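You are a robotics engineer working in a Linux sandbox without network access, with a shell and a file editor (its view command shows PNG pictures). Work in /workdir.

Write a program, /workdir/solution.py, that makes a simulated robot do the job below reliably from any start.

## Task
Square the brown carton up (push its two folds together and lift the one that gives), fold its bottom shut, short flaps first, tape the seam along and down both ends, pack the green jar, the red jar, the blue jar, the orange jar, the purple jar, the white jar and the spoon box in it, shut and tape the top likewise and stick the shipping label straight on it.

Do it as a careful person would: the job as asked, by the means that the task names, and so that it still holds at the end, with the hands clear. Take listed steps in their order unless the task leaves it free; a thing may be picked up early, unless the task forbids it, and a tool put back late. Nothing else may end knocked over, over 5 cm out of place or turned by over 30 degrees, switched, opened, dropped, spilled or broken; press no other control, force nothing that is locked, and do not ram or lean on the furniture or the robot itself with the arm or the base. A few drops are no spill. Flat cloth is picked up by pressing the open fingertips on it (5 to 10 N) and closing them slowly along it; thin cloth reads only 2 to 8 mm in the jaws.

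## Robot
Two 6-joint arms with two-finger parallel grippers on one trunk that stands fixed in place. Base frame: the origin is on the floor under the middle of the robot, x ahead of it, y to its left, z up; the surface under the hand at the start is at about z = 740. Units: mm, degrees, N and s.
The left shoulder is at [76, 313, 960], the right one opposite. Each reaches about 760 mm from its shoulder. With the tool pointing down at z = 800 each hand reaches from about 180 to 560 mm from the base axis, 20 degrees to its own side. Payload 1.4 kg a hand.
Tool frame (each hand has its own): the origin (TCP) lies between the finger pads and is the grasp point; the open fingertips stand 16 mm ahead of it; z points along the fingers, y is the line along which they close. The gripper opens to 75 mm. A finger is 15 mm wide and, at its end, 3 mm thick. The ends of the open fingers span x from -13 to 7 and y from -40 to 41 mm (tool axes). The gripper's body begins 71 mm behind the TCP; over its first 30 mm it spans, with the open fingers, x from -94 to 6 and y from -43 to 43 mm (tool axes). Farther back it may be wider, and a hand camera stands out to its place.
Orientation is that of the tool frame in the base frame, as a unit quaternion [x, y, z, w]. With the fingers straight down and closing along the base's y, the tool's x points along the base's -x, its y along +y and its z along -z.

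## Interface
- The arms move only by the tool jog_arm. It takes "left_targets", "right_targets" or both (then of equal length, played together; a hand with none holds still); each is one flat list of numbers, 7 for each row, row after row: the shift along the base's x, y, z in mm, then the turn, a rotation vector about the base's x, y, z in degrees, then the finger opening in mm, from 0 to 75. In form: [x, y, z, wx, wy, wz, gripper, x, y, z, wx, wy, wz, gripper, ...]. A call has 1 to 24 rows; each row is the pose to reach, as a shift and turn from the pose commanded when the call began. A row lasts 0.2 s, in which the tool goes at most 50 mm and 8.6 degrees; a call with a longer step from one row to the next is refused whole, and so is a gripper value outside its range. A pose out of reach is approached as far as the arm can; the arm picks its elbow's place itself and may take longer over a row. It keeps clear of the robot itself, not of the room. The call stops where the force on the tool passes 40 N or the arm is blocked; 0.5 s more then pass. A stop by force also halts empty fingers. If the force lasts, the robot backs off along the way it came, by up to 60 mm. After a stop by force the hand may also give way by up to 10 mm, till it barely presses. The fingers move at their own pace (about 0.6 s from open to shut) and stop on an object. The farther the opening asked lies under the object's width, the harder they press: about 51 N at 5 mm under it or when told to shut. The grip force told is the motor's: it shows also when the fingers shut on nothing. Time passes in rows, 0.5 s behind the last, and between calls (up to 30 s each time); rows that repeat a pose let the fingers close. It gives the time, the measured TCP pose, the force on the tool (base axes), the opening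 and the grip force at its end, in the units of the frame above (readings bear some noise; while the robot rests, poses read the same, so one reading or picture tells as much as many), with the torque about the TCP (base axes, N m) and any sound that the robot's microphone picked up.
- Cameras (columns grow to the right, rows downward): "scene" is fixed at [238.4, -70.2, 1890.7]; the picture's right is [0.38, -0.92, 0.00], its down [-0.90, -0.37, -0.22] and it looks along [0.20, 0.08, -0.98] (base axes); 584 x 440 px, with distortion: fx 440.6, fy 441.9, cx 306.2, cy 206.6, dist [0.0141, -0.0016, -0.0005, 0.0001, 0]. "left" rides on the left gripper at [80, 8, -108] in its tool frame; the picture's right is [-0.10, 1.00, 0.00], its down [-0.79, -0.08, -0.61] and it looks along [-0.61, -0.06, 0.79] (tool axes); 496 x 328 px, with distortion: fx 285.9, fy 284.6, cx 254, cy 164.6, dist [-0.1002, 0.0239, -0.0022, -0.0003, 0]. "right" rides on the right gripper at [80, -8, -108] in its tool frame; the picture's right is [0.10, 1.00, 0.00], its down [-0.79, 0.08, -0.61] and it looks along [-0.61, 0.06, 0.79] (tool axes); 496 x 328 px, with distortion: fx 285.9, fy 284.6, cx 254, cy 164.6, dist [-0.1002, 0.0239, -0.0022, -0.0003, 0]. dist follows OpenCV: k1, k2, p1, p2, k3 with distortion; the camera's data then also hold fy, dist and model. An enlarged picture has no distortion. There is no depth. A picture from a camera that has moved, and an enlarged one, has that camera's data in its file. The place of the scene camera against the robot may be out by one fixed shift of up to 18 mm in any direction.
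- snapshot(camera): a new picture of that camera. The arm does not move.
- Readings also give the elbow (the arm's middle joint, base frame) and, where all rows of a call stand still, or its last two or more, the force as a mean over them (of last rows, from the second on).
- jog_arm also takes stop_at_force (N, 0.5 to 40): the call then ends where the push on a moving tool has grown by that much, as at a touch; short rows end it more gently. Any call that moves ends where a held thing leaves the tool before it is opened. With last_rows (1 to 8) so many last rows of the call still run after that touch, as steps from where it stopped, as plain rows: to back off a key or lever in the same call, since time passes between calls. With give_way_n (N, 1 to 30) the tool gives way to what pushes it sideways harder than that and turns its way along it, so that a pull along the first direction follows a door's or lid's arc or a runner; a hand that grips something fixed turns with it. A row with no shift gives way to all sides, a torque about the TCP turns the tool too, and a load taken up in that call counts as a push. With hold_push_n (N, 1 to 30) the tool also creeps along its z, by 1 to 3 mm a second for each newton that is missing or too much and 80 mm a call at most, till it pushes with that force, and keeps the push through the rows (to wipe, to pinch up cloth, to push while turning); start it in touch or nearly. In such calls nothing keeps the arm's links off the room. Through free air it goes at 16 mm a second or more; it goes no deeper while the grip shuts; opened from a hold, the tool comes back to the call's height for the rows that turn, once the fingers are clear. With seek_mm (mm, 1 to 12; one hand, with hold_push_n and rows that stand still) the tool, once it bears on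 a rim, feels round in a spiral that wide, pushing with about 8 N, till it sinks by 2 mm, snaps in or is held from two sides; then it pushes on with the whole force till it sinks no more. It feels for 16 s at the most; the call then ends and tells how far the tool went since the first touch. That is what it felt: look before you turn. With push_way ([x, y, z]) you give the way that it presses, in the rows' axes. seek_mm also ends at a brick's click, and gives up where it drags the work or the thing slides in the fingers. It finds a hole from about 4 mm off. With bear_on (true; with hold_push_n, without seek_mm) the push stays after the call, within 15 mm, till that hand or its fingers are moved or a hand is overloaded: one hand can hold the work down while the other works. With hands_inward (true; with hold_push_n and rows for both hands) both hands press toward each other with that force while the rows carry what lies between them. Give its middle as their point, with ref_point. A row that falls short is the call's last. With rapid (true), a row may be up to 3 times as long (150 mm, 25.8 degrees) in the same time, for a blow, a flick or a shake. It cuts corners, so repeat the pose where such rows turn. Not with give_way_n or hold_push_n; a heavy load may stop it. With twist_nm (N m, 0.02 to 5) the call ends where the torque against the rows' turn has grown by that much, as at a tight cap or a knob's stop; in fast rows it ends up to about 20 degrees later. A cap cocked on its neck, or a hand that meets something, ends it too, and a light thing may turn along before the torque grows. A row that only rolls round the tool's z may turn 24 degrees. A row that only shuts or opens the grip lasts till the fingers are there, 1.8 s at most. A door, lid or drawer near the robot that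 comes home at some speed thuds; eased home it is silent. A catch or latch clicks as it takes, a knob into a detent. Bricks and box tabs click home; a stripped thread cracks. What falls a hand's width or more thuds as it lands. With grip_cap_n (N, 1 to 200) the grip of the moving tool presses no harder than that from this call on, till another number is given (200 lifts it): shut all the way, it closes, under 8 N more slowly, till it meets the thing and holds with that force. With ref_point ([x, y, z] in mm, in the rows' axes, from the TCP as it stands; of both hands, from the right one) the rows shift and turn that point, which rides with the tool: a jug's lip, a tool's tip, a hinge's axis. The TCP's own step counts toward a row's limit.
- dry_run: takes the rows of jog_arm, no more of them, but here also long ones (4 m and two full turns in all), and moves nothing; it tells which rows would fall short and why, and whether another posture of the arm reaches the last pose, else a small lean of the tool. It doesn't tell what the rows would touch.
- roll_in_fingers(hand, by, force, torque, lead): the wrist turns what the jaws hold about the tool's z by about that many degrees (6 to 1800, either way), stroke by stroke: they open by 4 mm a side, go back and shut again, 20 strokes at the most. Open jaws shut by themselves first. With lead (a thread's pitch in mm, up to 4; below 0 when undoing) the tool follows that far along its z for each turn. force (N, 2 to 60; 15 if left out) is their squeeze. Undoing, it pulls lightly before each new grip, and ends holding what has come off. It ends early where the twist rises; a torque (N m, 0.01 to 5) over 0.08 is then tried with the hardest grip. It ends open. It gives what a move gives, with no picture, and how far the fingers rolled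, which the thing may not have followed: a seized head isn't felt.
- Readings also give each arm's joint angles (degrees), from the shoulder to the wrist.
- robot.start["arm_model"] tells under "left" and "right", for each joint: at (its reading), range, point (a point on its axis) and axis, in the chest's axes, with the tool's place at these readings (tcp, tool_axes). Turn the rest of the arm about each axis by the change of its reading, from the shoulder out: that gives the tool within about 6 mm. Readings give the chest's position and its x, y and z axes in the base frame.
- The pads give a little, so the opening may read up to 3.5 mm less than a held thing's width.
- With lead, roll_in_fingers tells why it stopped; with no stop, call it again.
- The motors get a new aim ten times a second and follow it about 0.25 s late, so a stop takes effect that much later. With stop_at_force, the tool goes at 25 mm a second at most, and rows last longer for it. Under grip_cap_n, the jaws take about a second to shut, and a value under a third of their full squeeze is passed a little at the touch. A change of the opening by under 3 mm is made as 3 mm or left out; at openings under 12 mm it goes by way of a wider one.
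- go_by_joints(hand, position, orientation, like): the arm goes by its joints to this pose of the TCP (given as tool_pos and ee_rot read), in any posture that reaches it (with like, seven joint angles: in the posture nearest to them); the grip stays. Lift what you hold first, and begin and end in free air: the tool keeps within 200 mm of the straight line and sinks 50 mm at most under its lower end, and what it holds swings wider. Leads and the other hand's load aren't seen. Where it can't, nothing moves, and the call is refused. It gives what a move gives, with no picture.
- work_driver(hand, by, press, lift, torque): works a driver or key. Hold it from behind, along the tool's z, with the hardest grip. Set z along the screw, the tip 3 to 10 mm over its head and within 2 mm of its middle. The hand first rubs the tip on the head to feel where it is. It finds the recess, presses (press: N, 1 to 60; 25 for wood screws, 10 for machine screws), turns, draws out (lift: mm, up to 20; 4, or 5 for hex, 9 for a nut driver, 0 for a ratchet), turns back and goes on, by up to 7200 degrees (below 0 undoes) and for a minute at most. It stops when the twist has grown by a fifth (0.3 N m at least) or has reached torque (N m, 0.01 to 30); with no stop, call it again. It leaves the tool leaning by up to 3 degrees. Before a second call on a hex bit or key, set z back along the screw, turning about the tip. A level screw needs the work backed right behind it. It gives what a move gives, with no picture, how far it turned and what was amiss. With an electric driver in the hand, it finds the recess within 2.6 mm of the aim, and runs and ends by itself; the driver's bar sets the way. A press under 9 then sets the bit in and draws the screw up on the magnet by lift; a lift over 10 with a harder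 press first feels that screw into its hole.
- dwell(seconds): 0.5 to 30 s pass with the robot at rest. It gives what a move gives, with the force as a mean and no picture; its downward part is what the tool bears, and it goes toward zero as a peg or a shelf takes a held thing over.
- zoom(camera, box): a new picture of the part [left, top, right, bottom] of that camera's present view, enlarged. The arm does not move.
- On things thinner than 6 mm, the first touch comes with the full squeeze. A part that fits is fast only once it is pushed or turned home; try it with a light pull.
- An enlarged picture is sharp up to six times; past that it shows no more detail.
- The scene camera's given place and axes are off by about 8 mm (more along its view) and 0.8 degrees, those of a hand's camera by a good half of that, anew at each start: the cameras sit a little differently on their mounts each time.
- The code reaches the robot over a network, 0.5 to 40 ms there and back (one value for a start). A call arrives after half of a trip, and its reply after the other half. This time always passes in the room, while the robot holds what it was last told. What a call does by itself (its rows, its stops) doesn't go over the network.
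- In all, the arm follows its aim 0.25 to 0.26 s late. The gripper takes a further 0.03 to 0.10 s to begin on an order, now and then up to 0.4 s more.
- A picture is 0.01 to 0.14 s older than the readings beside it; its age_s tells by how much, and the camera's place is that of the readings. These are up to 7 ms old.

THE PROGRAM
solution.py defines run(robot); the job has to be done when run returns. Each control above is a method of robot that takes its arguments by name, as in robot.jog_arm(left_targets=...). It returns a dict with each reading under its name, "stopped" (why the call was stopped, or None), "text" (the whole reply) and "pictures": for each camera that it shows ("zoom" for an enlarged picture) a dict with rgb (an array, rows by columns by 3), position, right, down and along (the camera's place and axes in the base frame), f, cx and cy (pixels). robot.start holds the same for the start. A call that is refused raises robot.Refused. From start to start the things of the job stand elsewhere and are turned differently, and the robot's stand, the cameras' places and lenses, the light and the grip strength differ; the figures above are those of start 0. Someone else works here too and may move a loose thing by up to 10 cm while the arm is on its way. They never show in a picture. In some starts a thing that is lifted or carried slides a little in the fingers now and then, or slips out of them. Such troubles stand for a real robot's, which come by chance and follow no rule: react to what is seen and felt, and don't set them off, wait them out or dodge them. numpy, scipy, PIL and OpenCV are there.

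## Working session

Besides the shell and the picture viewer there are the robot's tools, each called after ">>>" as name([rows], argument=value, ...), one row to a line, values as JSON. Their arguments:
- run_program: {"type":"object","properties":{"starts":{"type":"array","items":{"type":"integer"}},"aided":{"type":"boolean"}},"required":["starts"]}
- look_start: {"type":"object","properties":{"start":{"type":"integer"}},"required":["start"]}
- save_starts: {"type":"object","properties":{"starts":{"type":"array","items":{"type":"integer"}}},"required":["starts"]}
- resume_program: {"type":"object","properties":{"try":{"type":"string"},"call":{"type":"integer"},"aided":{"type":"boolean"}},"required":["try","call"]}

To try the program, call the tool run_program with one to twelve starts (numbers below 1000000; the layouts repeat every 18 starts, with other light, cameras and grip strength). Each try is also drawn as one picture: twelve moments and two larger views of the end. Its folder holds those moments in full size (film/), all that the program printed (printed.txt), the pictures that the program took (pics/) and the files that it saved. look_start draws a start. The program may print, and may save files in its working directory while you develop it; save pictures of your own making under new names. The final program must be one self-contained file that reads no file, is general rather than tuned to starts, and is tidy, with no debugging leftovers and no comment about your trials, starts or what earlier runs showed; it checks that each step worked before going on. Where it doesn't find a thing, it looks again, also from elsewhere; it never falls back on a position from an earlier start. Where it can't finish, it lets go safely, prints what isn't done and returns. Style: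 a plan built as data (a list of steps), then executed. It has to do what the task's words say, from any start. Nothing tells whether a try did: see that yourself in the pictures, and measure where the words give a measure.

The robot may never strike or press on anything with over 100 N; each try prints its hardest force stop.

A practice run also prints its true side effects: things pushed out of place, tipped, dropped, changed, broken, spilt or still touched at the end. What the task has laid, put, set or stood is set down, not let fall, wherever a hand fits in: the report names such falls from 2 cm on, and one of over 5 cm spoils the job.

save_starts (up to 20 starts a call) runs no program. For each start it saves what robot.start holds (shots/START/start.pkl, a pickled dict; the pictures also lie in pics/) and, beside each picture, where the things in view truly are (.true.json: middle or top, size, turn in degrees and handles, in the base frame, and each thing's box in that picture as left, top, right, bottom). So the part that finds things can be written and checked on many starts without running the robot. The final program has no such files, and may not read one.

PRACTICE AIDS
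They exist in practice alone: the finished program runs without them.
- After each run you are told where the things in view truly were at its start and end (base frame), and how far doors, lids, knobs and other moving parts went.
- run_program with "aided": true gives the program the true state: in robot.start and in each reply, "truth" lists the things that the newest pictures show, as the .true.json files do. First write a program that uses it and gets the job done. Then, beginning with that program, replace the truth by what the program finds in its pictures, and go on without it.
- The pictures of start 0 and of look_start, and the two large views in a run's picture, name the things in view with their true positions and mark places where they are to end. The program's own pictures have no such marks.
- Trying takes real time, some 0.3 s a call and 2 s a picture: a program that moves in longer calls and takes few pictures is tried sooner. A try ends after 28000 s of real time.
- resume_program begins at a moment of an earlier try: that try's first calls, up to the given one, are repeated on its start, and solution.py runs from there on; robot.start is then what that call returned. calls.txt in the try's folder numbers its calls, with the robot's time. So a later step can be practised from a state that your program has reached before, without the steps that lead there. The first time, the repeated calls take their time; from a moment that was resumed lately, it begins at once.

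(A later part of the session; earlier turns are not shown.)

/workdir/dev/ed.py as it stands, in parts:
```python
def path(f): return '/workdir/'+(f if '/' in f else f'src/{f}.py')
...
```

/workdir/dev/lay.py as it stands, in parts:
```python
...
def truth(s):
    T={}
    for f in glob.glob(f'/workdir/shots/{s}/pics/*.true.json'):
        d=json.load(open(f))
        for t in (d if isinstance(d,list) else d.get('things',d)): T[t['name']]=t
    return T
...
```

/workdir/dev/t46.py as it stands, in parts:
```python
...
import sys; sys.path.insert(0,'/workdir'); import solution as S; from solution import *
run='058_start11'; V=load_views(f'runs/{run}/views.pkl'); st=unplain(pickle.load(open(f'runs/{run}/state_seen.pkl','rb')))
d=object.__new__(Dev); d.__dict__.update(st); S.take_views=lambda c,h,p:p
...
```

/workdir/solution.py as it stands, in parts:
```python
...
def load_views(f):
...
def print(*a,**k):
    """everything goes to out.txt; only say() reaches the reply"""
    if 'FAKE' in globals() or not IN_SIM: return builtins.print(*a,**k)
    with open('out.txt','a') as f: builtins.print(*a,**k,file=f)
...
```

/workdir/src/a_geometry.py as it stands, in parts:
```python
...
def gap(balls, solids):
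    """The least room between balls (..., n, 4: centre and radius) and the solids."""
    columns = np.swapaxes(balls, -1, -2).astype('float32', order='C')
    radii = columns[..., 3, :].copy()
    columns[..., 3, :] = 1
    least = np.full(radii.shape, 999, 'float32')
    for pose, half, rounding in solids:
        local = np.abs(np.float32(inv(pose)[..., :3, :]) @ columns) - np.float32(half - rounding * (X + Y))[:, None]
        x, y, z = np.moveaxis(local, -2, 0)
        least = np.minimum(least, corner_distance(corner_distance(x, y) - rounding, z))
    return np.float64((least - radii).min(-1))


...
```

View /workdir/pics/m.png

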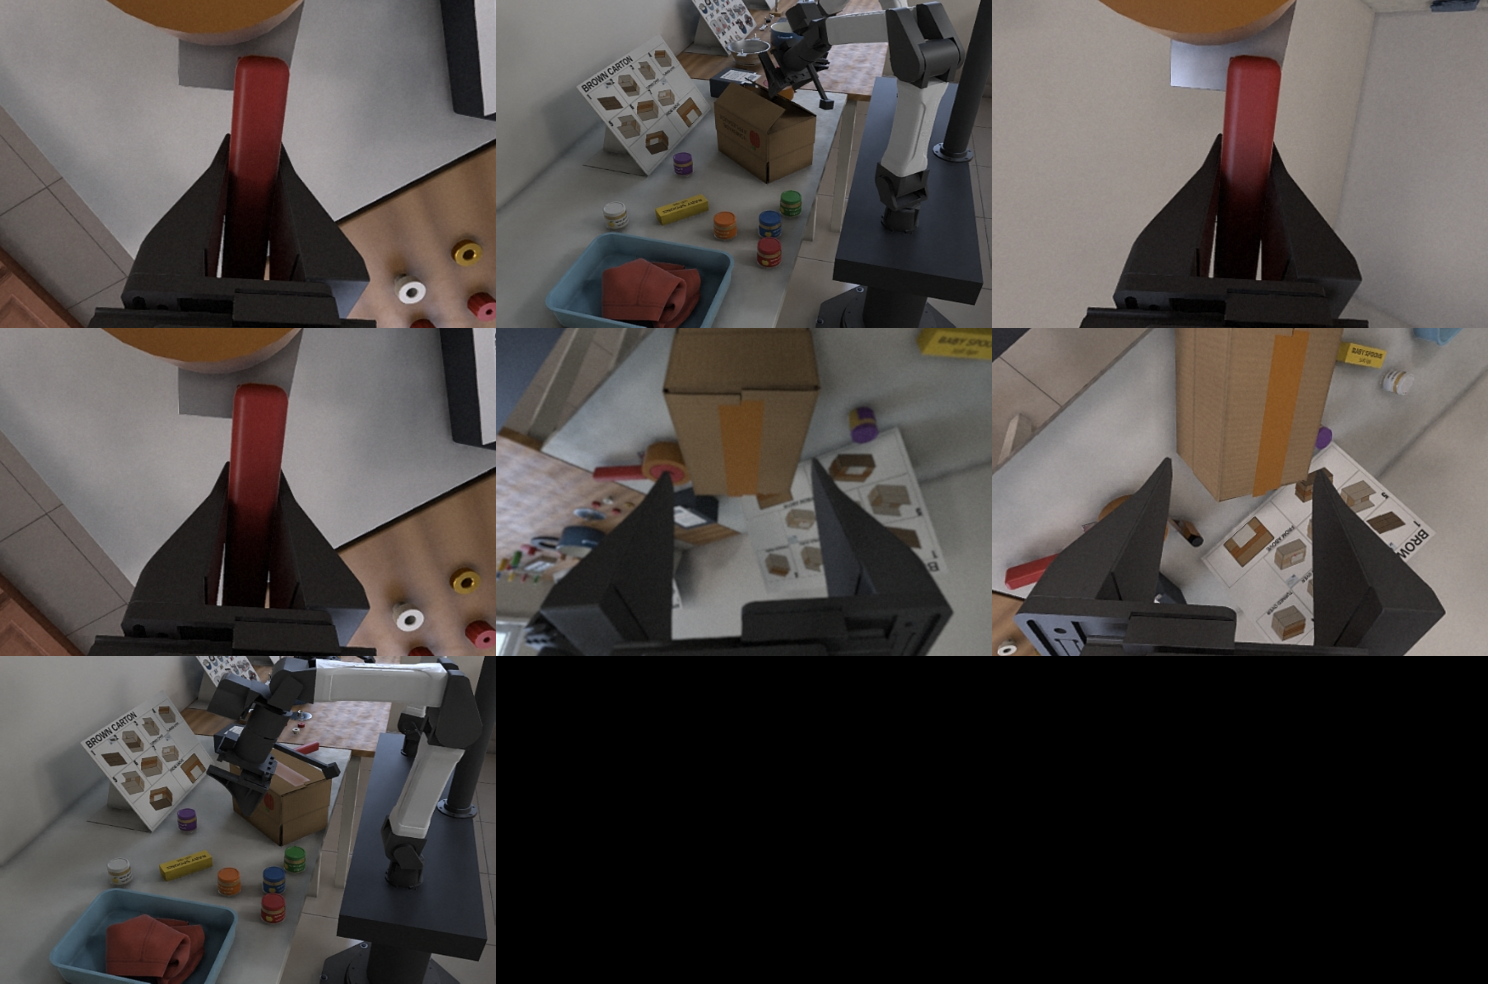

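```bash
cd /workdir
for s in 4 12 14 15 16 17; do echo "=== $s"; grep -A0 "roller\|borne\|behind" runs/062_start$s/out.txt | grep -v "^\[...\] \['heard" | sed 's/axis \[[^]]*\]//; s/gun \[[^]]*\]\[[^]]*\]//' | cut -c1-150; done
```

```text
=== 4
strayed 0 [419] borne |L p[373 5 900] e[-9 9 -10] F[  0.3  -0.1 -15.2] w42
--
[425] 2 roller [-114 -1 -49] e [94]  F [ 6.   0.1 -1.1] L [ -9.   -0.1 -17.6]  box err [5 0 0] yaw -0.3 t 90
--
[427] 7 roller [-71 2 14] e [95]  F [-0.2  1.1 -0. ] L [ -4.3   0.  -17.2]  box err [5 1 0] yaw -0.3 t 90
behind -1.3 [428] ['heard: rip, rip, rip']
[429] 10 roller [11 7 8] e [91]  F [ 0.4  1.  -5.8] L [ -3.2  -0.1 -17.4]  box err [5 1 0] yaw -0.3 t 90
--
[433] 12 roller [75 -2 8] e [56]  F [ 1.8  1.7 -4.7] L [0.2 0.3 0.6]  box err [5 1 0] yaw -0.3 t 90
[448] borne |L p[451 11 908] e[-2 -1 2] F[  0.2  -0.2 -14. ] w0
--
[450] 16 roller [136 -0 -19] e [43]  F [-0.3 -0.  -0.4] L [  0.7  -0.8 -13.6]  box err [5 1 0] yaw -0.3 t 90
behind -8.9 [451] ['heard: rip']
[452] 18 roller [119 5 -49] e [39]  F [-9.5 -2.6 -4.6] L [  0.8   0.2 -15. ]  box err [4 2 0] yaw -1.3 t 90
--
[454] 19 roller [126 -2 -48] e [65]  F [-3.8 -0.7 -2.1] L [ -0.6  -0.4 -14.6]  box err [4 2 0] yaw -1.3 t 90
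--
[456] 20 roller [162 -4 -38] e [66]  F [-0.2  0.1 -0.8] L [ -1.4  -1.2 -14.6]  box err [4 2 0] yaw -1.3 t 90
=== 12
strayed 0 [396] borne |L p[354 -12 901] e[-8 8 -10] F[  0.    0.2 -14.1] w42
--
[402] 2 roller [-116 0 -50] e [93]  F [ 6.4 -0.2 -0.7] L [ -8.3   0.  -17.1]  box err [4 2 0] yaw -0.9 t 90
--
[404] 7 roller [-68 3 15] e [96]  F [-0.3  0.8  0.2] L [ -2.5  -0.1 -14.9]  box err [4 3 0] yaw -0.9 t 90
behind -1.6 [405] ['heard: rip, rip, rip']
[406] 10 roller [11 6 7] e [90]  F [ 0.4  1.8 -4.4] L [ -0.3  -0.2 -13.7]  box err [4 3 0] yaw -0.9 t 90
--
[410] 12 roller [73 -1 8] e [56]  F [ 2.9  3.3 -2.7] L [0.8 0.8 4. ]  box err [4 3 0] yaw -0.9 t 90
[413] borne |L p[430 -3 908] e[-2 1 -2] F[  0.    1.4 -11.6] w0
--
[415] 16 roller [137 0 -19] e [43]  F [0.  0.1 0.4] L [  1.4  -1.6 -11.5]  box err [4 3 0] yaw -0.9 t 90
behind -8.5 [416] ['heard: rip']
[417] 18 roller [117 7 -48] e [39]  F [-7.7 -2.  -3. ] L [  0.1  -0.  -15.2]  box err [3 3 0] yaw -0.9 t 90
--
[419] 19 roller [124 -1 -49] e [64]  F [-3.2 -0.2 -1.7] L [ -0.2  -1.8 -13.9]  box err [3 1 0] yaw -0.9 t 90
--
[421] 20 roller [163 -5 -38] e [66]  F [-0.8 -1.4 -2.6] L [ -0.2  -2.2 -12.4]  box err [3 1 0] yaw -0.9 t 90
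=== 14
strayed 0 [397] borne |L p[396 -8 901] e[-9 9 -10] F[  0.3  -0.  -15.2] w42
--
[403] 2 roller [-116 1 -53] e [93]  F [5.8 2.7 3.1] L [ -9.5   0.2 -18.4]  box err [1 4 0] yaw 0.8 t 90
--
[405] 7 roller [-67 6 14] e [96]  F [-0.1 -0.4 -0.7] L [ -4.4   0.1 -17.2]  box err [1 4 0] yaw 0.8 t 90
behind -0.7 [406] ['heard: rip, rip, rip']
[407] 10 roller [5 4 10] e [89]  F [ 0.8  0.5 -6. ] L [ -2.5  -0.1 -15.7]  box err [1 4 0] yaw 0.8 t 90
--
[411] 12 roller [72 -2 11] e [55]  F [ 0.6 -0.3 -7.8] L [-0.9 -0.8 -4.6]  box err [1 5 0] yaw 0.8 t 90
[418] borne |L p[473 -1 908] e[-3 1 -1] F[  0.1   0.  -12.2] w0
--
[420] 16 roller [136 1 -19] e [43]  F [-1.2 -1.  -1.4] L [  0.6  -0.6 -12.2]  box err [1 5 0] yaw 0.8 t 90
behind -9.3 [421] ['heard: rip']
[422] 18 roller [119 4 -47] e [38]  F [-5.8  0.1 -1.6] L [  0.1   0.2 -14.9]  box err [0 3 0] yaw 0.8 t 90
--
[424] 19 roller [126 -4 -47] e [65]  F [-3.7 -0.7 -2.3] L [ -0.7  -0.6 -14.5]  box err [0 3 0] yaw 0.8 t 90
--
[426] 20 roller [163 -5 -37] e [66]  F [-1.1 -1.8 -3.4] L [ -1.5  -0.9 -13.7]  box err [0 3 0] yaw 0.8 t 90
=== 15
strayed 0 [441] borne |L p[366 -19 901] e[-7 9 -8] F[  0.6  -0.3 -15.7] w42
--
[447] 2 roller [-121 -1 -49] e [92]  F [6.4 0.9 1.1] L [ -7.1  -0.  -16. ]  box err [-1 2 1] yaw 0.2 t 90
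--
[449] 7 roller [-68 4 14] e [96]  F [ 0.   0.2 -1. ] L [ -3.   -0.1 -16.3]  box err [-1 2 1] yaw 0.2 t 90
behind -0.8 [450] ['heard: rip, rip, rip']
[451] 10 roller [9 5 8] e [90]  F [ 0.5  0.8 -5.7] L [ -2.3  -0.2 -16.2]  box err [-1 2 1] yaw 0.2 t 90
--
[455] 12 roller [75 -5 9] e [56]  F [-0.4 -1.1 -9.3] L [0.3 0.6 2.3]  box err [-1 2 1] yaw 0.2 t 90
[464] borne |L p[455 -22 908] e[0 0 -0] F[ -0.2   0.8 -12.4] w0
--
[466] 16 roller [136 0 -18] e [43]  F [-0.2 -0.3 -0.4] L [  1.6  -1.2 -11.9]  box err [-1 2 1] yaw 0.2 t 90
behind -7.8 [467] ['heard: rip']
[468] 18 roller [116 6 -48] e [38]  F [-6.4 -0.3 -2.4] L [  1.8  -0.7 -14.3]  box err [-2 1 1] yaw 0.2 t 90
--
[470] 19 roller [123 -0 -48] e [64]  F [-3.1  0.  -1. ] L [  0.7  -1.6 -14.1]  box err [-3 1 1] yaw 0.2 t 90
--
[472] 20 roller [161 -4 -39] e [66]  F [ 0.2  0.5 -0.4] L [  0.7  -2.6 -12. ]  box err [-3 1 1] yaw 0.2 t 90
=== 16
strayed 0 [386] borne |L p[383 -2 901] e[-9 9 -9] F[  0.5  -0.5 -15.6] w41
--
[392] 2 roller [-118 -0 -49] e [93]  F [6.4 0.2 0.1] L [ -8.4   0.3 -17. ]  box err [3 6 0] yaw 1.1 t 90
--
[394] 7 roller [-65 4 14] e [96]  F [-0.5  0.8 -0.2] L [ -4.1   0.3 -17. ]  box err [3 6 0] yaw 1.1 t 90
behind -1.2 [395] ['heard: rip, rip, rip']
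[396] 10 roller [6 3 10] e [90]  F [ 0.6  1.1 -5.9] L [ -2.8   0.1 -16.3]  box err [3 6 0] yaw 1.1 t 90
--
[400] 12 roller [74 -2 10] e [55]  F [ 1.1  0.5 -6.3] L [0.7 0.7 3.3]  box err [1 6 0] yaw 1.1 t 90
[405] borne |L p[472 -0 908] e[-1 1 -2] F[  0.2  -0.4 -12.5] w0
--
[407] 16 roller [137 -0 -19] e [43]  F [-1.  -0.5 -1.2] L [  1.7  -1.3 -11.2]  box err [2 5 0] yaw 1.1 t 90
behind -9.0 [408] ['heard: rip']
[409] 18 roller [115 9 -46] e [38]  F [-10.3  -4.1  -6.1] L [  1.2  -0.5 -13.6]  box err [1 6 0] yaw 1.1 t 90
--
[411] 19 roller [123 -2 -47] e [64]  F [-4.4 -2.9 -5.3] L [ -0.1  -1.  -13.4]  box err [0 4 0] yaw 1.1 t 90
--
[413] 20 roller [163 -7 -37] e [66]  F [-0.7 -0.8 -2.4] L [  0.4  -2.4 -11.8]  box err [0 4 0] yaw 1.1 t 90
=== 17
strayed 0 [433] borne |L p[378 9 901] e[-7 7 -7] F[  0.8  -0.4 -16.3] w42
--
[439] 2 roller [-116 -0 -51] e [93]  F [6.2 0.7 0.3] L [ -8.7  -0.2 -17.7]  box err [5 4 0] yaw 1.5 t 90
--
[441] 7 roller [-68 5 15] e [96]  F [ 0.  -0.6 -1.4] L [ -3.3  -0.2 -16.8]  box err [5 4 0] yaw 1.5 t 90
behind -1.7 [442] ['heard: rip, rip, rip']
[443] 10 roller [5 3 10] e [90]  F [ 0.6  0.9 -6.1] L [ -2.1  -0.1 -16.2]  box err [5 4 0] yaw 1.5 t 90
--
[447] 12 roller [74 -4 10] e [55]  F [ 0.5 -0.3 -8. ] L [-0.   0.2 -0.1]  box err [5 4 0] yaw 1.5 t 90
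[460] borne |L p[454 18 909] e[-1 -1 2] F[  0.2  -0.6 -14.1] w0
--
[462] 16 roller [135 -1 -19] e [43]  F [-0.4  0.4 -0.8] L [  1.6  -1.  -13.9]  box err [5 4 0] yaw 1.5 t 90
behind -8.9 [463] ['heard: rip']
[464] 18 roller [116 6 -48] e [38]  F [-7.8 -1.1 -4. ] L [  2.6  -2.1 -14.1]  box err [-2 4 0] yaw -0.5 t 90
--
[466] 19 roller [123 -2 -47] e [64]  F [-3.   0.2 -0.8] L [  1.2  -2.  -14.6]  box err [-2 3 0] yaw -0.5 t 90
--
[468] 20 roller [163 -5 -37] e [66]  F [-0.3  0.  -0.8] L [ -1.2  -1.9 -14.2]  box err [-2 3 0] yaw -0.5 t 90
--
strayed 0 [962] borne |L p[360 30 830] e[-9 7 -8] F[  1.2  -0.7 -16.2] w42
--
[968] 2 roller [-116 1 -50] e [93]  F [ 6.5 -0.9 -1.3] L [ -9.   -0.2 -18.1]  box err [3 -1 -2] yaw -0.2 t 90
--
[970] 7 roller [-118 -5 17] e [88]  F [ 3.5 -0.1 -0.3] L [ -3.6  -0.2 -16.1]  box err [3 -1 -2] yaw -0.2 t 90
behind -4.1 [972] 10 roller [-94 6 17] e [74]  F [9.9 3.9 2.7] L [ -2.   -0.2 -15.9]  box err [3 -1 -2] yaw -0.2 t 90
[976] 12 roller [47 34 -5] e [52]  F [ 0.8 -3.4 -7.7] L [-0.9 -1.1 -5.2]  box err [159 2 -2] yaw 4.8 t 90
[990] borne |L p[439 43 823] e[-1 8 -8] F[ -0.1  -3.5 -12.2] w0
```

```bash
cd /workdir; f(){ awk -v a="== $2 " -v b="== $3 " 'index($0,a){p=1} index($0,b){p=0} p' runs/062_start$1/out.txt | sed 's/np.float64//g; s/<spoon box 0...>//g' | cut -c1-190; }; echo "--- 4"; f 4 8 11 | head -50; echo "--- 12"; f 12 8 11 | head -40; echo "--- 15"; f 15 8 11 | head -60
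```

```text
--- 4
== 8 spread the short top flaps [call 562 t=978 real 1165 cpu 164 mem 278]
flaps [(1.98), (2.03)]
strayed 0 [566] pushed |L p[329 147 827] e[0 -0 1] F[ 0.1 -0.4 -4.8] w0 |R p[459 -154 827] e[-1 1 -1] F[-0.1 -0.2 -3.2] w0
     lw=88 rw=88 bbf=90? lbf=90 rbf=90 fbf=90? ltf=-93 rtf=-95 [469 25 787] y-67 t90
<carton 0.66>   box [398 -4 789] [112] err [5 -5 -2] yaw -1.0 [-20 0 -51 32]     lw=88 rw=88 bbf=90? lbf=90? rbf=90? fbf=90? ltf=-50 rtf=-50 [469 25 787] y-67 t90
short [1 2] seen [-20 0 -51 32]
spread the short top flaps: the flaps did not go as far as they should
   at fold_flaps:2525 < attempt:2634 [579]
     lw=88 rw=88 bbf=90? lbf=90? rbf=90? fbf=90? ltf=-50 rtf=-50 [469 25 787] y-67 t90
<carton 0.53><carton 0.92>   box [396 -4 789] [113] err [2 -3 -2] yaw 0.5 [-51 1 -49 54]     lw=88 rw=88 bbf=90? lbf=90? rbf=90? fbf=90? ltf=-50 rtf=-50 [469 25 787] y-67 t90
flaps [(1.97), (2.03)]
strayed 0 [605] anchor |L p[323 158 820] e[-8 11 -7] F[ 0.6  0.3 -1.5] w0 |R p[431 -85 888] e[-0 -1 1] F[ 0.5  0.1 -1.9] w0
     lw=88 rw=88 bbf=90? lbf=90? rbf=90? fbf=90? ltf=-95 rtf=-50 [468 28 795] y-67 t90
[607] pushed |L p[326 155 821] e[-5 8 -5] F[ 0.4 -0.  -3.9] w0 |R p[461 -154 828] e[-2 1 -0] F[-0.3 -0.1 -3.7] w0
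     lw=88 rw=88 bbf=90? lbf=90 rbf=90 fbf=90? ltf=-98 rtf=-94 [469 24 787] y-67 t90
<carton 0.51><carton 0.97>   box [393 -4 789] [112] err [1 1 -2] yaw -0.6 [-56 2 -60 32]     lw=88 rw=88 bbf=90? lbf=90? rbf=90? fbf=90? ltf=-56 rtf=-53 [470 24 787] y-67 t90
short [11 2] seen [-56 2 -60 32]
== 9 pack the green jar [call 628 t=1111 real 1321 cpu 177 mem 278]
pack green jar left Hold(lean=24, offset=0, depth=10) 2.22 1.6
item check True [0. 0. 0.]
[640] held lifted [-0 -2 26] t0 w 45.4
strayed 0 [644] held carried [1 -2 26] t0 w 45.4
[646] down |L p[338 60 787] e[1 -1 2] F[ 0.6 -0.7 -3.5] w45
<carton 0.50><carton 0.97>   box [389 -4 789] [113] err [1 -1 -2] yaw 0.1 [-56 1 -60 31]     lw=88 rw=88 bbf=90? lbf=90? rbf=90? fbf=90? ltf=-56 rtf=-53 [464 24 787] y-67 t90
   packed g[82 25 28]t0
== 10 pack the red jar [call 666 t=1184 real 1406 cpu 181 mem 278]
stand -inf -inf
pack the red jar: there is no room for the carton
   at expect:25 < stand_box:2454 < pack:2553 < attempt:2634 [666]
     lw=88 rw=88 bbf=90? lbf=90? rbf=90? fbf=90? ltf=-56 rtf=-53 [464 24 787] y-67 t90
<carton 0.31><carton 0.97>   box [389 -4 789] [113] err [1 -1 -2] yaw 0.1 [-56 -0 -64 32]     lw=88 rw=88 bbf=90? lbf=90? rbf=90? fbf=90? ltf=-56 rtf=-53 [464 24 787] y-67 t90
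stand -inf -inf
pack the red jar: there is no room for the carton
   at expect:25 < stand_box:2454 < pack:2553 < attempt:2634 [688]
     lw=88 rw=88 bbf=90? lbf=90? rbf=90? fbf=90? ltf=-56 rtf=-53 [464 24 787] y-67 t90
<carton 0.35><carton 0.97>   box [389 -4 789] [113] err [1 -1 -2] yaw 0.1 [-55 0 -64 32]     lw=88 rw=88 bbf=90? lbf=90? rbf=90? fbf=90? ltf=-56 rtf=-53 [464 24 787] y-67 t90
stand -inf -inf
pack the red jar: there is no room for the carton
   at expect:25 < stand_box:2454 < pack:2553 < attempt:2634 [710]
     lw=88 rw=88 bbf=90? lbf=90? rbf=90? fbf=90? ltf=-56 rtf=-53 [464 24 787] y-67 t90
<carton 0.30><carton 0.97>   box [389 -4 789] [113] err [1 -1 -2] yaw 0.0 [-56 0 -66 32]     lw=88 rw=88 bbf=90? lbf=90? rbf=90? fbf=90? ltf=-56 rtf=-53 [464 24 787] y-67 t90
stand -inf -inf
pack the red jar: there is no room for the carton
   at expect:25 < stand_box:2454 < pack:2553 < attempt:2634 [732]
     lw=88 rw=88 bbf=90? lbf=90? rbf=90? fbf=90? ltf=-56 rtf=-53 [464 24 787] y-67 t90
memory 278 cpu 229
--- 12
== 8 spread the short top flaps [call 495 t=880 real 949 cpu 97 mem 272]
flaps [(1.98), (2.03)]
strayed 0 [499] pushed |L p[340 184 824] e[1 4 -3] F[-0.2 -0.8 -1.1] w0 |R p[417 -140 826] e[-5 -0 -3] F[-0.1 -0.  -0.5] w0
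     lw=88? rw=88 bbf=90? lbf=90? rbf=90 fbf=90? ltf=33? rtf=-2 [471 -28 787] y-73 t90
<carton 0.47><carton 0.83>   box [395 -51 789] [107] err [-0 -3 -2] yaw 0.1 [-59 8 -2 6]     lw=88? rw=88 bbf=90? lbf=90? rbf=90? fbf=90? ltf=16 rtf=-2 [471 -28 787] y-73 t90
short [5 6] seen [-59 8 -2 6]
spread the short top flaps: the flaps did not go as far as they should
   at fold_flaps:2525 < attempt:2634 [520]
     lw=88? rw=88 bbf=90? lbf=90? rbf=90? fbf=90? ltf=16 rtf=-2 [471 -28 787] y-73 t90
<carton 0.79>   box [395 -52 789] [107] err [1 -3 -2] yaw 0.3 [-40 2 -3 3]     lw=88? rw=88 bbf=90? lbf=90? rbf=90? fbf=90? ltf=16? rtf=-2 [471 -28 787] y-73 t90
stand -inf -inf
spread the short top flaps: there is no room for the carton
   at expect:25 < stand_box:2454 < fold_flaps:2519 < attempt:2634 [534]
     lw=88? rw=88 bbf=90? lbf=90? rbf=90? fbf=90? ltf=16? rtf=-2 [471 -28 787] y-73 t90
<carton 0.76>   box [395 -57 789] [107] err [6 -2 -2] yaw -0.0 [-46 2 0 2]     lw=88? rw=88 bbf=90? lbf=90? rbf=90? fbf=90? ltf=16? rtf=-2 [471 -28 787] y-73 t90
stand -inf -inf
spread the short top flaps: there is no room for the carton
   at expect:25 < stand_box:2454 < fold_flaps:2519 < attempt:2634 [548]
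     lw=88? rw=88 bbf=90? lbf=90? rbf=90? fbf=90? ltf=16? rtf=-2 [471 -28 787] y-73 t90
<carton 0.79>   box [396 -51 789] [107] err [0 -4 -2] yaw 0.2 [-39 1 -3 4]     lw=88? rw=88 bbf=90? lbf=90? rbf=90? fbf=90? ltf=16? rtf=-2 [471 -28 787] y-73 t90
stand -inf -inf
spread the short top flaps: there is no room for the carton
   at expect:25 < stand_box:2454 < fold_flaps:2519 < attempt:2634 [562]
     lw=88? rw=88 bbf=90? lbf=90? rbf=90? fbf=90? ltf=16? rtf=-2 [471 -28 787] y-73 t90
memory 272 cpu 344
--- 15
== 8 spread the short top flaps [call 537 t=940 real 1040 cpu 96 mem 268]
flaps [(2.03), (1.98)]
strayed 0 [541] ['stopped in row 9 (left hand): the force on the tool passed its limit at 46 N (the readings are from after the stop); the commanded pose is now the mea']
spread the short top flaps: stopped in row 9 (left hand): the force on the tool passed its limit at 46 N (the readings are from after the stop); the commanded pose is now the measured one
   at play:524 < move:493 < push_flaps:1819 < fold_flaps:2520 < attempt:2634 [541]
     lw=92 rw=92 bbf=90? lbf=90? rbf=90? fbf=90? ltf=-18 rtf=-26 [430 -100 787] y-98 t90
renewed left [-2.5 -0.2 -5.4] [-0.4  0.9  0.2] [-0.2  0.  -0.6] [0.1 0.2 0.2]
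renewed right [-0.  -2.9 -1.6] [-1.3  0.2 -0.7] [ 0.3  0.1 -0.4] [-0.  -0.  -0.1]
<carton 0.82>   box [360 -111 789] [82] err [7 -3 -2] yaw 0.2 [23 2 -8 4]     lw=92? rw=92 bbf=90? lbf=90? rbf=90? fbf=90? ltf=-14? rtf=-19 [429 -115 787] y-98 t90
flaps [(2.01), (1.98)]
strayed 0 [561] pushed |L p[382 49 828] e[-2 -3 0] F[ 0.6 -0.  -5.1] w0 |R p[339 -274 828] e[-0 0 1] F[ 0.1  0.5 -4.2] w0
     lw=92 rw=92 bbf=90? lbf=90 rbf=90 fbf=90? ltf=-94 rtf=-93 [429 -119 787] y-98 t90
<carton 0.92>   box [360 -109 789] [82] err [2 -2 -2] yaw 0.6 [-50 2 -43 2]     lw=92? rw=92 bbf=90? lbf=90? rbf=90 fbf=90? ltf=-50? rtf=-50 [429 -119 787] y-99 t90
short [3 1] seen [-50 2 -43 2]
== 9 pack the green jar [call 574 t=1026 real 1134 cpu 105 mem 268]
move green jar left Hold(lean=52, offset=0, depth=9.333333333333334) 1.89 2.01 [305 206 792]
[584] held lifted [-2 -1 27] t0 w 45.9
[587] held carried [0 -1 27] t0 w 45.9
[589] down |L p[305 193 782] e[-0 -1 1] F[ 0.  -0.1 -0.4] w46
[591] ['heard: crash']
pack the green jar: the green jar is not to be seen
   at locate:1234 < find_item:1298 < move_item:2238 < pack_item:2260 < pack:2555 < attempt:2634 [624]
     lw=92? rw=92 bbf=90? lbf=90? rbf=90 fbf=90? ltf=-50? rtf=-50 [429 -119 787] y-99 t90
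<carton 0.93>   box [360 -108 789] [82] err [1 -2 -2] yaw 0.7 [-52 2 -43 2]     lw=92? rw=92 bbf=90? lbf=90? rbf=90 fbf=90? ltf=-50? rtf=-50 [429 -119 787] y-99 t90
pack the green jar: the green jar is not to be seen
   at locate:1234 < find_item:1298 < pack:2554 < attempt:2634 [670]
     lw=92? rw=92 bbf=90? lbf=90? rbf=90 fbf=90? ltf=-50? rtf=-50 [429 -119 787] y-99 t90
<carton 0.92>   box [359 -108 789] [82] err [1 -1 -2] yaw 0.7 [-50 2 -42 3]     lw=92? rw=92 bbf=90? lbf=90? rbf=90 fbf=90? ltf=-50? rtf=-50 [429 -119 787] y-99 t90
pack the green jar: the green jar is not to be seen
   at locate:1234 < find_item:1298 < pack:2554 < attempt:2634 [716]
     lw=92? rw=92 bbf=90? lbf=90? rbf=90 fbf=90? ltf=-50? rtf=-50 [429 -119 787] y-99 t90
<carton 0.91>   box [359 -108 789] [82] err [1 -1 -2] yaw 0.5 [-50 2 -43 2]     lw=92? rw=92 bbf=90? lbf=90? rbf=90 fbf=90? ltf=-50? rtf=-50 [429 -119 787] y-99 t90
pack the green jar: the green jar is not to be seen
   at locate:1234 < find_item:1298 < pack:2554 < attempt:2634 [762]
     lw=92? rw=92 bbf=90? lbf=90? rbf=90? fbf=90? ltf=-50? rtf=-50 [429 -119 787] y-99 t90
memory 268 cpu 124
```

```bash
cd /workdir; cat > dev/f.sh <<'E'
#!/bin/bash
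# f.sh RUN first last : that part of out.txt
awk -v a="== $2 " -v b="== $3 " 'index($0,a){p=1} index($0,b){p=0} p' /workdir/runs/$1/out.txt | sed 's/np.float64//g; s/<spoon box 0...>//g; s/bbf=90.\? lbf=9[01].\? rbf=9[01].\? fbf=90.\? //' | grep -v "heard: rip\|^   at " | cut -c1-${W:-170}
E
chmod +x dev/f.sh; echo "--- 14"; dev/f.sh 062_start14 7 9 | head -42; echo "--- 17"; dev/f.sh 062_start17 16 18; echo "--- 6"; dev/f.sh 062_start6 3 5 | head -30; echo '--- 12';  dev/f.sh 062_start12 7 8 | tail -3
```

```text
--- 14
== 7 turn it right side up [call 447 t=752 real 821 cpu 59 mem 255]
stand -inf 1.19
carry [440 40 818] [98] [(0.86), (1.3)]
strayed 0 [452] carried |L p[341 17 921] e[3 -2 1] F[ 3.2 -3.8  1.1] w0 |R p[488 -153 898] e[-4 0 0] F[-4.   4.4  1.4] w0
     lw=91 rw=91 btf=2? [403 -84 935] y-49 t124
[454] carried |L p[367 145 910] e[1 -1 -0] F[ 0.6 -5.7  0.3] w0 |R p[398 -79 911] e[-1 4 1] F[-0.7  5.2  0.2] w0
     lw=91 rw=91 btf=2? [399 34 937] y-82 t171
[456] carried |L p[413 152 864] e[-1 -2 3] F[ 0.9 -6.2 -0.5] w0 |R p[444 -72 865] e[-3 4 4] F[-0.4  6.6 -1.3] w0
     lw=91 rw=91 btf=2? [440 39 896] y-81 t179
<carton 0.84><carton 0.73>   box [438 41 818] [98] err [-2 -0 -1] yaw -0.0 [90 98 90 90]     lw=91 rw=91? [440 39 895] y-82 t180
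stand -inf 1.48
carry [400 0 789] [98] [(2.14), (2.17)]
strayed 0 [474] carried |L p[375 139 858] e[-2 -1 2] F[  4.5 -12.6  -5.7] w0 |R p[406 -86 856] e[-3 3 -1] F[-3.1 -0.9  4.7] w0
     lw=91 rw=91 [468 36 893] y-80 t142
[476] carried |L p[350 108 863] e[2 -1 1] F[ 0.5 -6.5 -0.2] w0 |R p[380 -117 863] e[-1 3 1] F[-0.2  4.   1.4] w0
     lw=91 rw=91 [435 4 812] y-82 t81
[478] carried |L p[382 113 824] e[-2 -1 3] F[ 1.6 -8.1 -1.5] w0 |R p[411 -111 829] e[-6 3 8] F[-0.1  6.6 -2.1] w0
     lw=91 rw=91 [472 8 787] y-83 t90
<carton 0.77><carton 0.83>   box [432 3 818] [97] err [0 -45 -38] yaw 0.2 [-1 24 15 24]     lw=91 rw=91 [472 8 787] y-83 t90
turn it right side up: the carton did not tip over
     lw=91 rw=91 [472 8 787] y-83 t90
<carton 0.94>   box [432 0 818] [97] err [3 -45 -39] yaw 0.2 [0 -22 -2 0]     lw=91 rw=91 [472 8 787] y-83 t90
stand -inf 1.48
carry [400 0 789] [98] [(2.14), (2.17)]
strayed 0 [510] carried |L p[371 109 857] e[-2 -1 1] F[ 0.9 -7.  -1.1] w0 |R p[400 -116 857] e[-3 3 0] F[-1.3  3.6  1.9] w0
     lw=91 rw=91 [448 2 804] y-82 t73
[512] carried |L p[350 108 863] e[1 -1 1] F[ 0.6 -5.7  0.4] w0 |R p[380 -117 862] e[-1 2 1] F[-0.2  4.8  1.1] w0
     lw=91 rw=91 [366 -7 781] y-82 t22
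[514] carried |L p[385 114 822] e[1 -1 1] F[ 0.7 -7.1 -0.6] w0 |R p[416 -110 824] e[-1 4 3] F[-0.4  5.5  0. ] w0
     lw=91 rw=91 [375 -6 744] y-81 t4
<carton 0.94><carton 0.90>   box [403 2 789] [98] err [-3 -44 -47] yaw -0.2 [11 4 15 1]     lw=91 rw=91 [373 -6 742] y-82 t0
== 8 spread the short top flaps [call 527 t=920 real 1026 cpu 97 mem 255]
flaps [(1.98), (2.03)]
strayed 200 spread the short top flaps: the carton has been moved
     lw=91 rw=91 [370 -24 742] y-82 t0
<carton 0.94>   box [402 -12 789] [98] err [-3 -44 -47] yaw -0.2 [9 4 9 2]     lw=91 rw=91 [371 -20 742] y-82 t0
flaps [(1.98), (2.03)]
strayed 248 spread the short top flaps: the carton has been moved
     lw=91 rw=91 [367 -39 742] y-82 t0
<carton 0.90>   box [402 -29 789] [98] err [-1 -40 -47] yaw -0.7 [5 0 5 -0]     lw=91 rw=91 [367 -35 742] y-81 t0
stand -inf 1.49
carry [400 0 789] [98] [(2.21), (2.21)]
--- 17
== 16 raise the short top flaps [call 825 t=1444 real 1605 cpu 141 mem 284]
flaps [(1.91), (1.91)]
strayed 0 [829] pushed |L p[339 143 876] e[-1 -0 1] F[ 0.9 -5.3 -4. ] w0 |R p[347 -14 876] e[-2 0 -1] F[ 0.2  1.9 -1.5] w0
     lw=90 rw=90 ltf=36 rtf=-50 [413 72 787] y-86 t90
<carton 0.75>   box [344 61 789] [93] err [2 -3 -2] yaw -0.4 [12 -0 6 2]     lw=90 rw=90? ltf=5 rtf=-50 [413 72 787] y-86 t90
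short [1 2] seen [12 -0 6 2]
== 17 fold the top shut [call 842 t=1484 real 1648 cpu 143 mem 284]
stand -inf 1.49
carry [440 0 789] [110] [(2.23), (2.19)]
strayed 0 [847] carried |L p[352 158 792] e[-3 -2 1] F[ 1.4 -4.4  2.3] w0 |R p[381 -64 797] e[-3 4 4] F[-0.3  7.5 -0.9] w0
     lw=90 rw=90 ltf=5 rtf=-29 [434 62 787] y-82 t90
[849] carried |L p[401 107 792] e[-1 -1 1] F[ 3.2 -8.2 -0.4] w0 |R p[474 -103 796] e[-7 5 4] F[-1.6  6.5  0.4] w0
     lw=90 rw=90 ltf=5 rtf=-29 [502 32 787] y-71 t90
[851] carried |L p[401 107 792] e[-1 -1 1] F[ 3.2 -8.2 -0.4] w0 |R p[474 -103 796] e[-7 5 4] F[-1.6  6.5  0.4] w0
     lw=90 rw=90 ltf=5 rtf=-29 [502 32 787] y-71 t90
<carton 0.82><carton 0.89>   box [438 2 789] [107] err [3 -5 -2] yaw -0.9 [40 -2 -37 5]     lw=90 rw=90? ltf=5 rtf=-38 [502 32 787] y-71 t90
tuck right 3 [(1.91), (1.08), (1.39)]
strayed 0 [868]  |L p[449 75 830] e[-1 2 -3] F[ 0.5 -0.5 -4.6] w0 |R p[433 -64 829] e[2 -5 -3] F[-0.5  2.8 -1.8] w0
     lw=90 rw=90 ltf=91 rtf=-78 [502 32 787] y-71 t90
[870]  |L p[446 78 825] e[-4 4 -8] F[ 0.1 -0.1 -2.9] w0 |R p[399 42 823] e[1 -6 -9] F[-0.1  1.6 -2.5] w0
     lw=90 rw=90? ltf=101 rtf=-78? [502 32 787] y-71 t90
[873]  |L p[532 30 901] e[-1 -1 2] F[ 0.1 -0.2 -0.5] w0 |R p[399 42 823] e[1 -6 -8] F[ 0.1  1.1 -2.2] w0
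     lw=90 rw=90? ltf=100 rtf=-78? [502 32 787] y-71 t90
[875]  |L p[469 10 880] e[2 -0 -2] F[-3.7  0.7 -1.7] w0 |R p[397 41 823] e[-1 -6 -9] F[ 0.5  1.9 -2.5] w0
     lw=90 rw=90? ltf=101 rtf=-78? ftf=43 [500 29 787] y-72 t90
[879]  |L p[449 11 837] e[-1 7 -7] F[-0.5  0.3 -6. ] w0 |R p[345 -357 1032] e[1 1 -0] F[-0.5 -0.1  1.5] w0
     lw=90 rw=90? ltf=90 rtf=-50? ftf=90 [500 29 787] y-72 t90
<carton 0.64><carton 0.80>   box [434 0 789] [107] err [2 -3 -2] yaw -0.8 [90 -2 87 51]     lw=90 rw=90? ltf=87 rtf=-50 ftf=47? [500 29 787] y-72 t90
seen [90 -2 87 51]
flaps [(1.93), (2.02)]
strayed 0 [903] anchor |L p[446 9 837] e[-1 6 -7] F[-0.4  0.4 -5.9] w0 |R p[340 -28 897] e[-0 -1 0] F[ 0.3 -0.5 -0.1] w0
     lw=90 rw=90? ltf=90 rtf=-50? ftf=90 [500 29 787] y-72 t90
[905] pushed |L p[445 9 836] e[-2 6 -7] F[-0.3  0.5 -5.9] w0 |R p[416 -6 834] e[-5 -3 -8] F[-1.4 -0.6 -6.7] w0
     lw=90 rw=90 btf=90 ltf=90 rtf=-50? ftf=90 [500 29 787] y-72 t90
<carton 0.68>   box [437 -9 789] [107] err [10 -4 -2] yaw -0.0 [90 42 90 53]     lw=90 rw=90 btf=48? ltf=87 rtf=-50 ftf=51? [500 29 787] y-72 t90
short [9 10] seen [90 42 90 53]
--- 6
== 3 square the carton up [call 222 t=302 real 278 cpu 27 mem 285]
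<carton 0.98>strayed 0 [237] squeezed(1,) |L p[317 105 746] e[6 -6 2] F[  0.3 -18.1  -0.6] w0 |R p[325 -249 749] e[-7 6 -0] F[-0.8 16.8  2.2] w36
     lw=2 rw=2 [376 4 742] y-91 t0
[238] squeezed(2, 3, 4) |L p[316 107 745] e[5 -5 2] F[ -0.  -12.4   1.1] w0 |R p[327 -232 819] e[-5 4 -0] F[ 0.1 11.8 -3.2] w35
     lw=30 rw=30 [376 4 742] y-90 t0
[239] squeezed(5, 6, 7) |L p[314 110 769] e[3 -3 0] F[ 0.2 -2.8  4.1] w0 |R p[329 -199 858] e[-3 -2 -1] F[ 0.2  6.2 -2.1] w35
     lw=56 rw=56 [375 5 754] y-90 t7
[240] squeezed(8, 9) |L p[310 -10 767] e[1 6 -4] F[-0.4 -8.8 -0.8] w0 |R p[335 -281 882] e[3 -0 1] F[-0.4  4.3 -2.8] w34
     lw=74 rw=74 [376 -113 753] y-88 t6
[241] squeezed(10, 11) |L p[313 -16 745] e[3 -2 2] F[-0.6 -3.3  0.3] w0 |R p[330 -193 886] e[-2 10 3] F[ 0.5 -0.5 -2.8] w34
     lw=107 rw=107 [380 -122 743] y-87 t1
[245] held |L p[312 -16 746] e[2 -2 3] F[-0.3 -2.2  1. ] w0 |R p[329 -192 884] e[-3 11 2] F[ 0.3 -0.8 -6.2] w34
     lw=108 rw=108 [380 -122 744] y-87 t1
[251] over |L p[310 87 873] e[-1 1 -0] F[-0.3 -0.9 -0.9] w0 |R p[328 -138 846] e[-5 2 1] F[ 1.5  0.4 -7.4] w34
     lw=135 rw=135 [381 -131 742] y-86 t0
[252] released |L p[310 89 871] e[-1 1 -0] F[-0.3 -0.8 -0.8] w0 |R p[327 -246 937] e[-2 3 -0] F[-0.  -1.8  2. ] w34
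     lw=84 rw=84 rbf=-4 [374 -163 763] y-84 t11
     lw=84? rw=79 rbf=-4 [389 -327 832] y-89 t32
<carton 0.33><carton 0.16><carton 0.16><carton 0.14><carton 0.23><carton 0.36><carton 0.37><carton 0.38><carton 0.06><carton 0.19><carton 0.39><carton 0.47><carton 0.24><
     lw=71 rw=79? rbf=-4? [491 -237 784] y7 t17
<carton 0.14><carton 0.24><carton 0.24><carton 0.49><carton 0.21><carton 0.38><carton 0.37><carton 0.38><carton 0.07><carton 0.20><carton 0.37><carton 0.45><carton 0.37><
     lw=71 rw=79? rbf=-4? [491 -237 784] y7 t17
<carton 0.10><carton 0.20><carton 0.24><carton 0.48><carton 0.22><carton 0.38><carton 0.38><carton 0.38><carton 0.08><carton 0.19><carton 0.40><carton 0.45><carton 0.24><
     lw=71 rw=79? rbf=-4? [491 -237 784] y7 t17
<carton 0.10><carton 0.24><carton 0.24><carton 0.49><carton 0.21><carton 0.41><carton 0.40><carton 0.35><carton 0.07><carton 0.20><carton 0.43><carton 0.46><carton 0.24><
     lw=71 rw=79? rbf=-4? [491 -237 784] y7 t17
memory 285 cpu 51
--- 12
[482] carried |L p[352 128 823] e[4 -3 2] F[ 0.5 -6.7 -1.2] w0 |R p[411 -89 822] e[-1 2 1] F[-1.2  4.3  1.3] w0
     lw=88 rw=88 [458 43 791] y-76 t90
<carton 0.95><carton 0.76>   box [380 20 789] [105] err [2 -1 -2] yaw 0.8 [-0 2 1 2]     lw=88 rw=88? [458 42 787] y-76 t90
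```

```bash
cd /workdir; cat > dev/v.py <<'E'
import sys; sys.path.insert(0,'/workdir')
from solution import *
ims=[]
for spec in sys.argv[1:]:
    run,a,b=spec.split(':')
    for v in load_views(f'runs/{run}/views.pkl'):
        if int(a)<=v.n<=int(b):
            im=cv2.resize(v.rgb,(496,328)); im=np.uint8(np.clip(im*min(2,235/np.percentile(im,99)),0,255))
            cv2.putText(im,f'{run[4:]} {v.n} {getattr(v,"hand","scene")}',(4,14),0,0.5,(255,255,0)); ims.append(im)
while len(ims)%3: ims.append(0*ims[0])
cv2.imwrite('pics/m.png',np.vstack([np.hstack(ims[i:i+3]) for i in range(0,len(ims),3)])[...,::-1])
E
python3 dev/v.py 062_start14:479:491 062_start4:567:579 062_start17:829:841
```

```text
(no output)
```

View /workdir/pics/m.png

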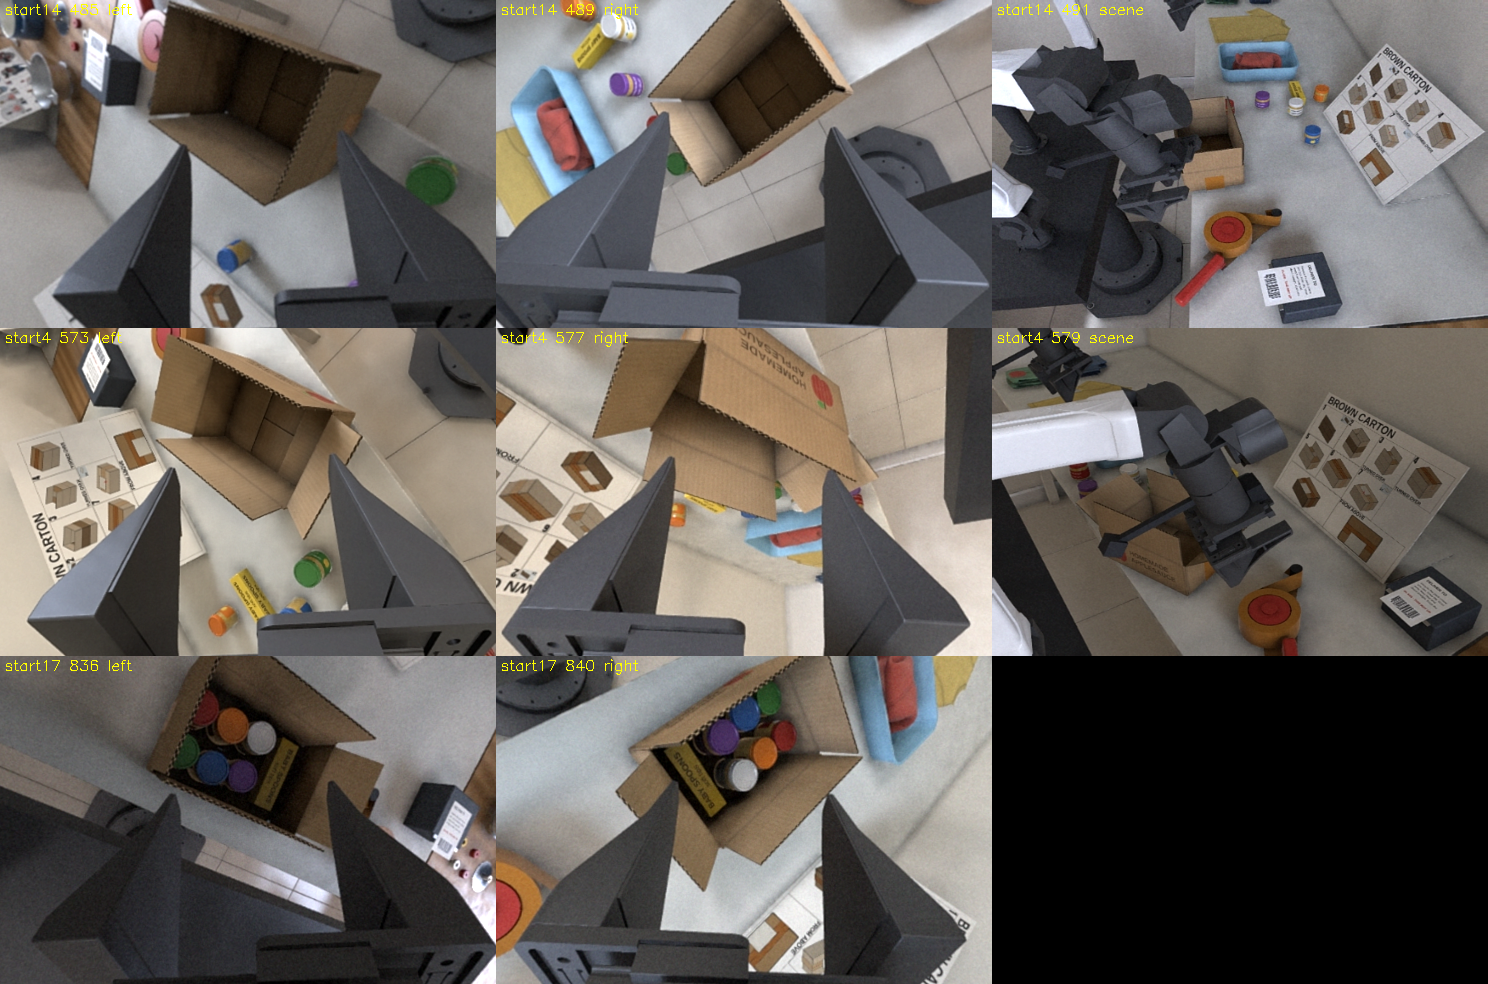

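```bash
cd /workdir; python3 - <<'E'
from solution import *
for v in load_views('runs/062_start12/views.pkl'):
    if 480<=v.n<=500:
        t=v.truth.get('brown carton'); print(v.n,getattr(v,'hand','scene'),t and (t['centre'],t['yaw'],t['tilt']))
print([ (k,{a:b for a,b in t.items() if a in('centre','now','yaw','tilt')}) for k,t in v.truth.items() if 'carton' in k][:3])
E
sed -n 483,500p runs/062_start12/calls.txt | tr '\n' ';'; python3 dev/v.py 062_start12:491:498 062_start15:536:541 062_start17:828:828; ls runs/062_start15/pics | grep png | awk -F_ '$1>=575 && $1<=600' | tr '\n' ' '; ls runs/062_start17/pics | grep png | awk -F_ '$1>=870 && $1<=905' | tr '\n' ' '
```

```text
489 left ([458.0, 42.0, 787.0], -76.0, 90)
493 right ([458.0, 42.0, 787.0], -76.0, 90)
495 scene ([458.0, 42.0, 787.0], -76.0, 90)
498 scene ([454.0, 43.0, 787.0], -75.0, 90)
[('brown carton right wall', {'centre': [431.0, -160.0, 787.0], 'now': 87.5}), ('brown carton back top flap', {'centre': [327.0, -79.0, 871.0], 'now': 1.2}), ('brown carton', {'centre': [471.0, -28.0, 787.0], 'yaw': -73.0, 'tilt': 90})]
483 854.4 s snapshot;484 855.9 s jog_arm;485 858.9 s jog_arm;486 861.5 s jog_arm;487 864.3 s jog_arm;488 865.4 s dwell;489 865.4 s snapshot;490 868.2 s jog_arm;491 873.4 s jog_arm;492 874.5 s dwell;493 874.5 s snapshot;494 879.7 s jog_arm;495 880.5 s snapshot;496 885.2 s jog_arm;497 888.5 s jog_arm;498 888.5 s snapshot;499 892.9 s jog_arm;500 893.0 s snapshot;575_right.png 577_scene.png 580_scene.png 582_scene.png 591_left.png 595_right.png 597_scene.png 600_scene.png 871_scene.png 877_left.png 881_right.png 883_scene.png 886_scene.png 889_scene.png 891_scene.png 893_scene.png 899_left.png 903_right.png 905_scene.png 
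```

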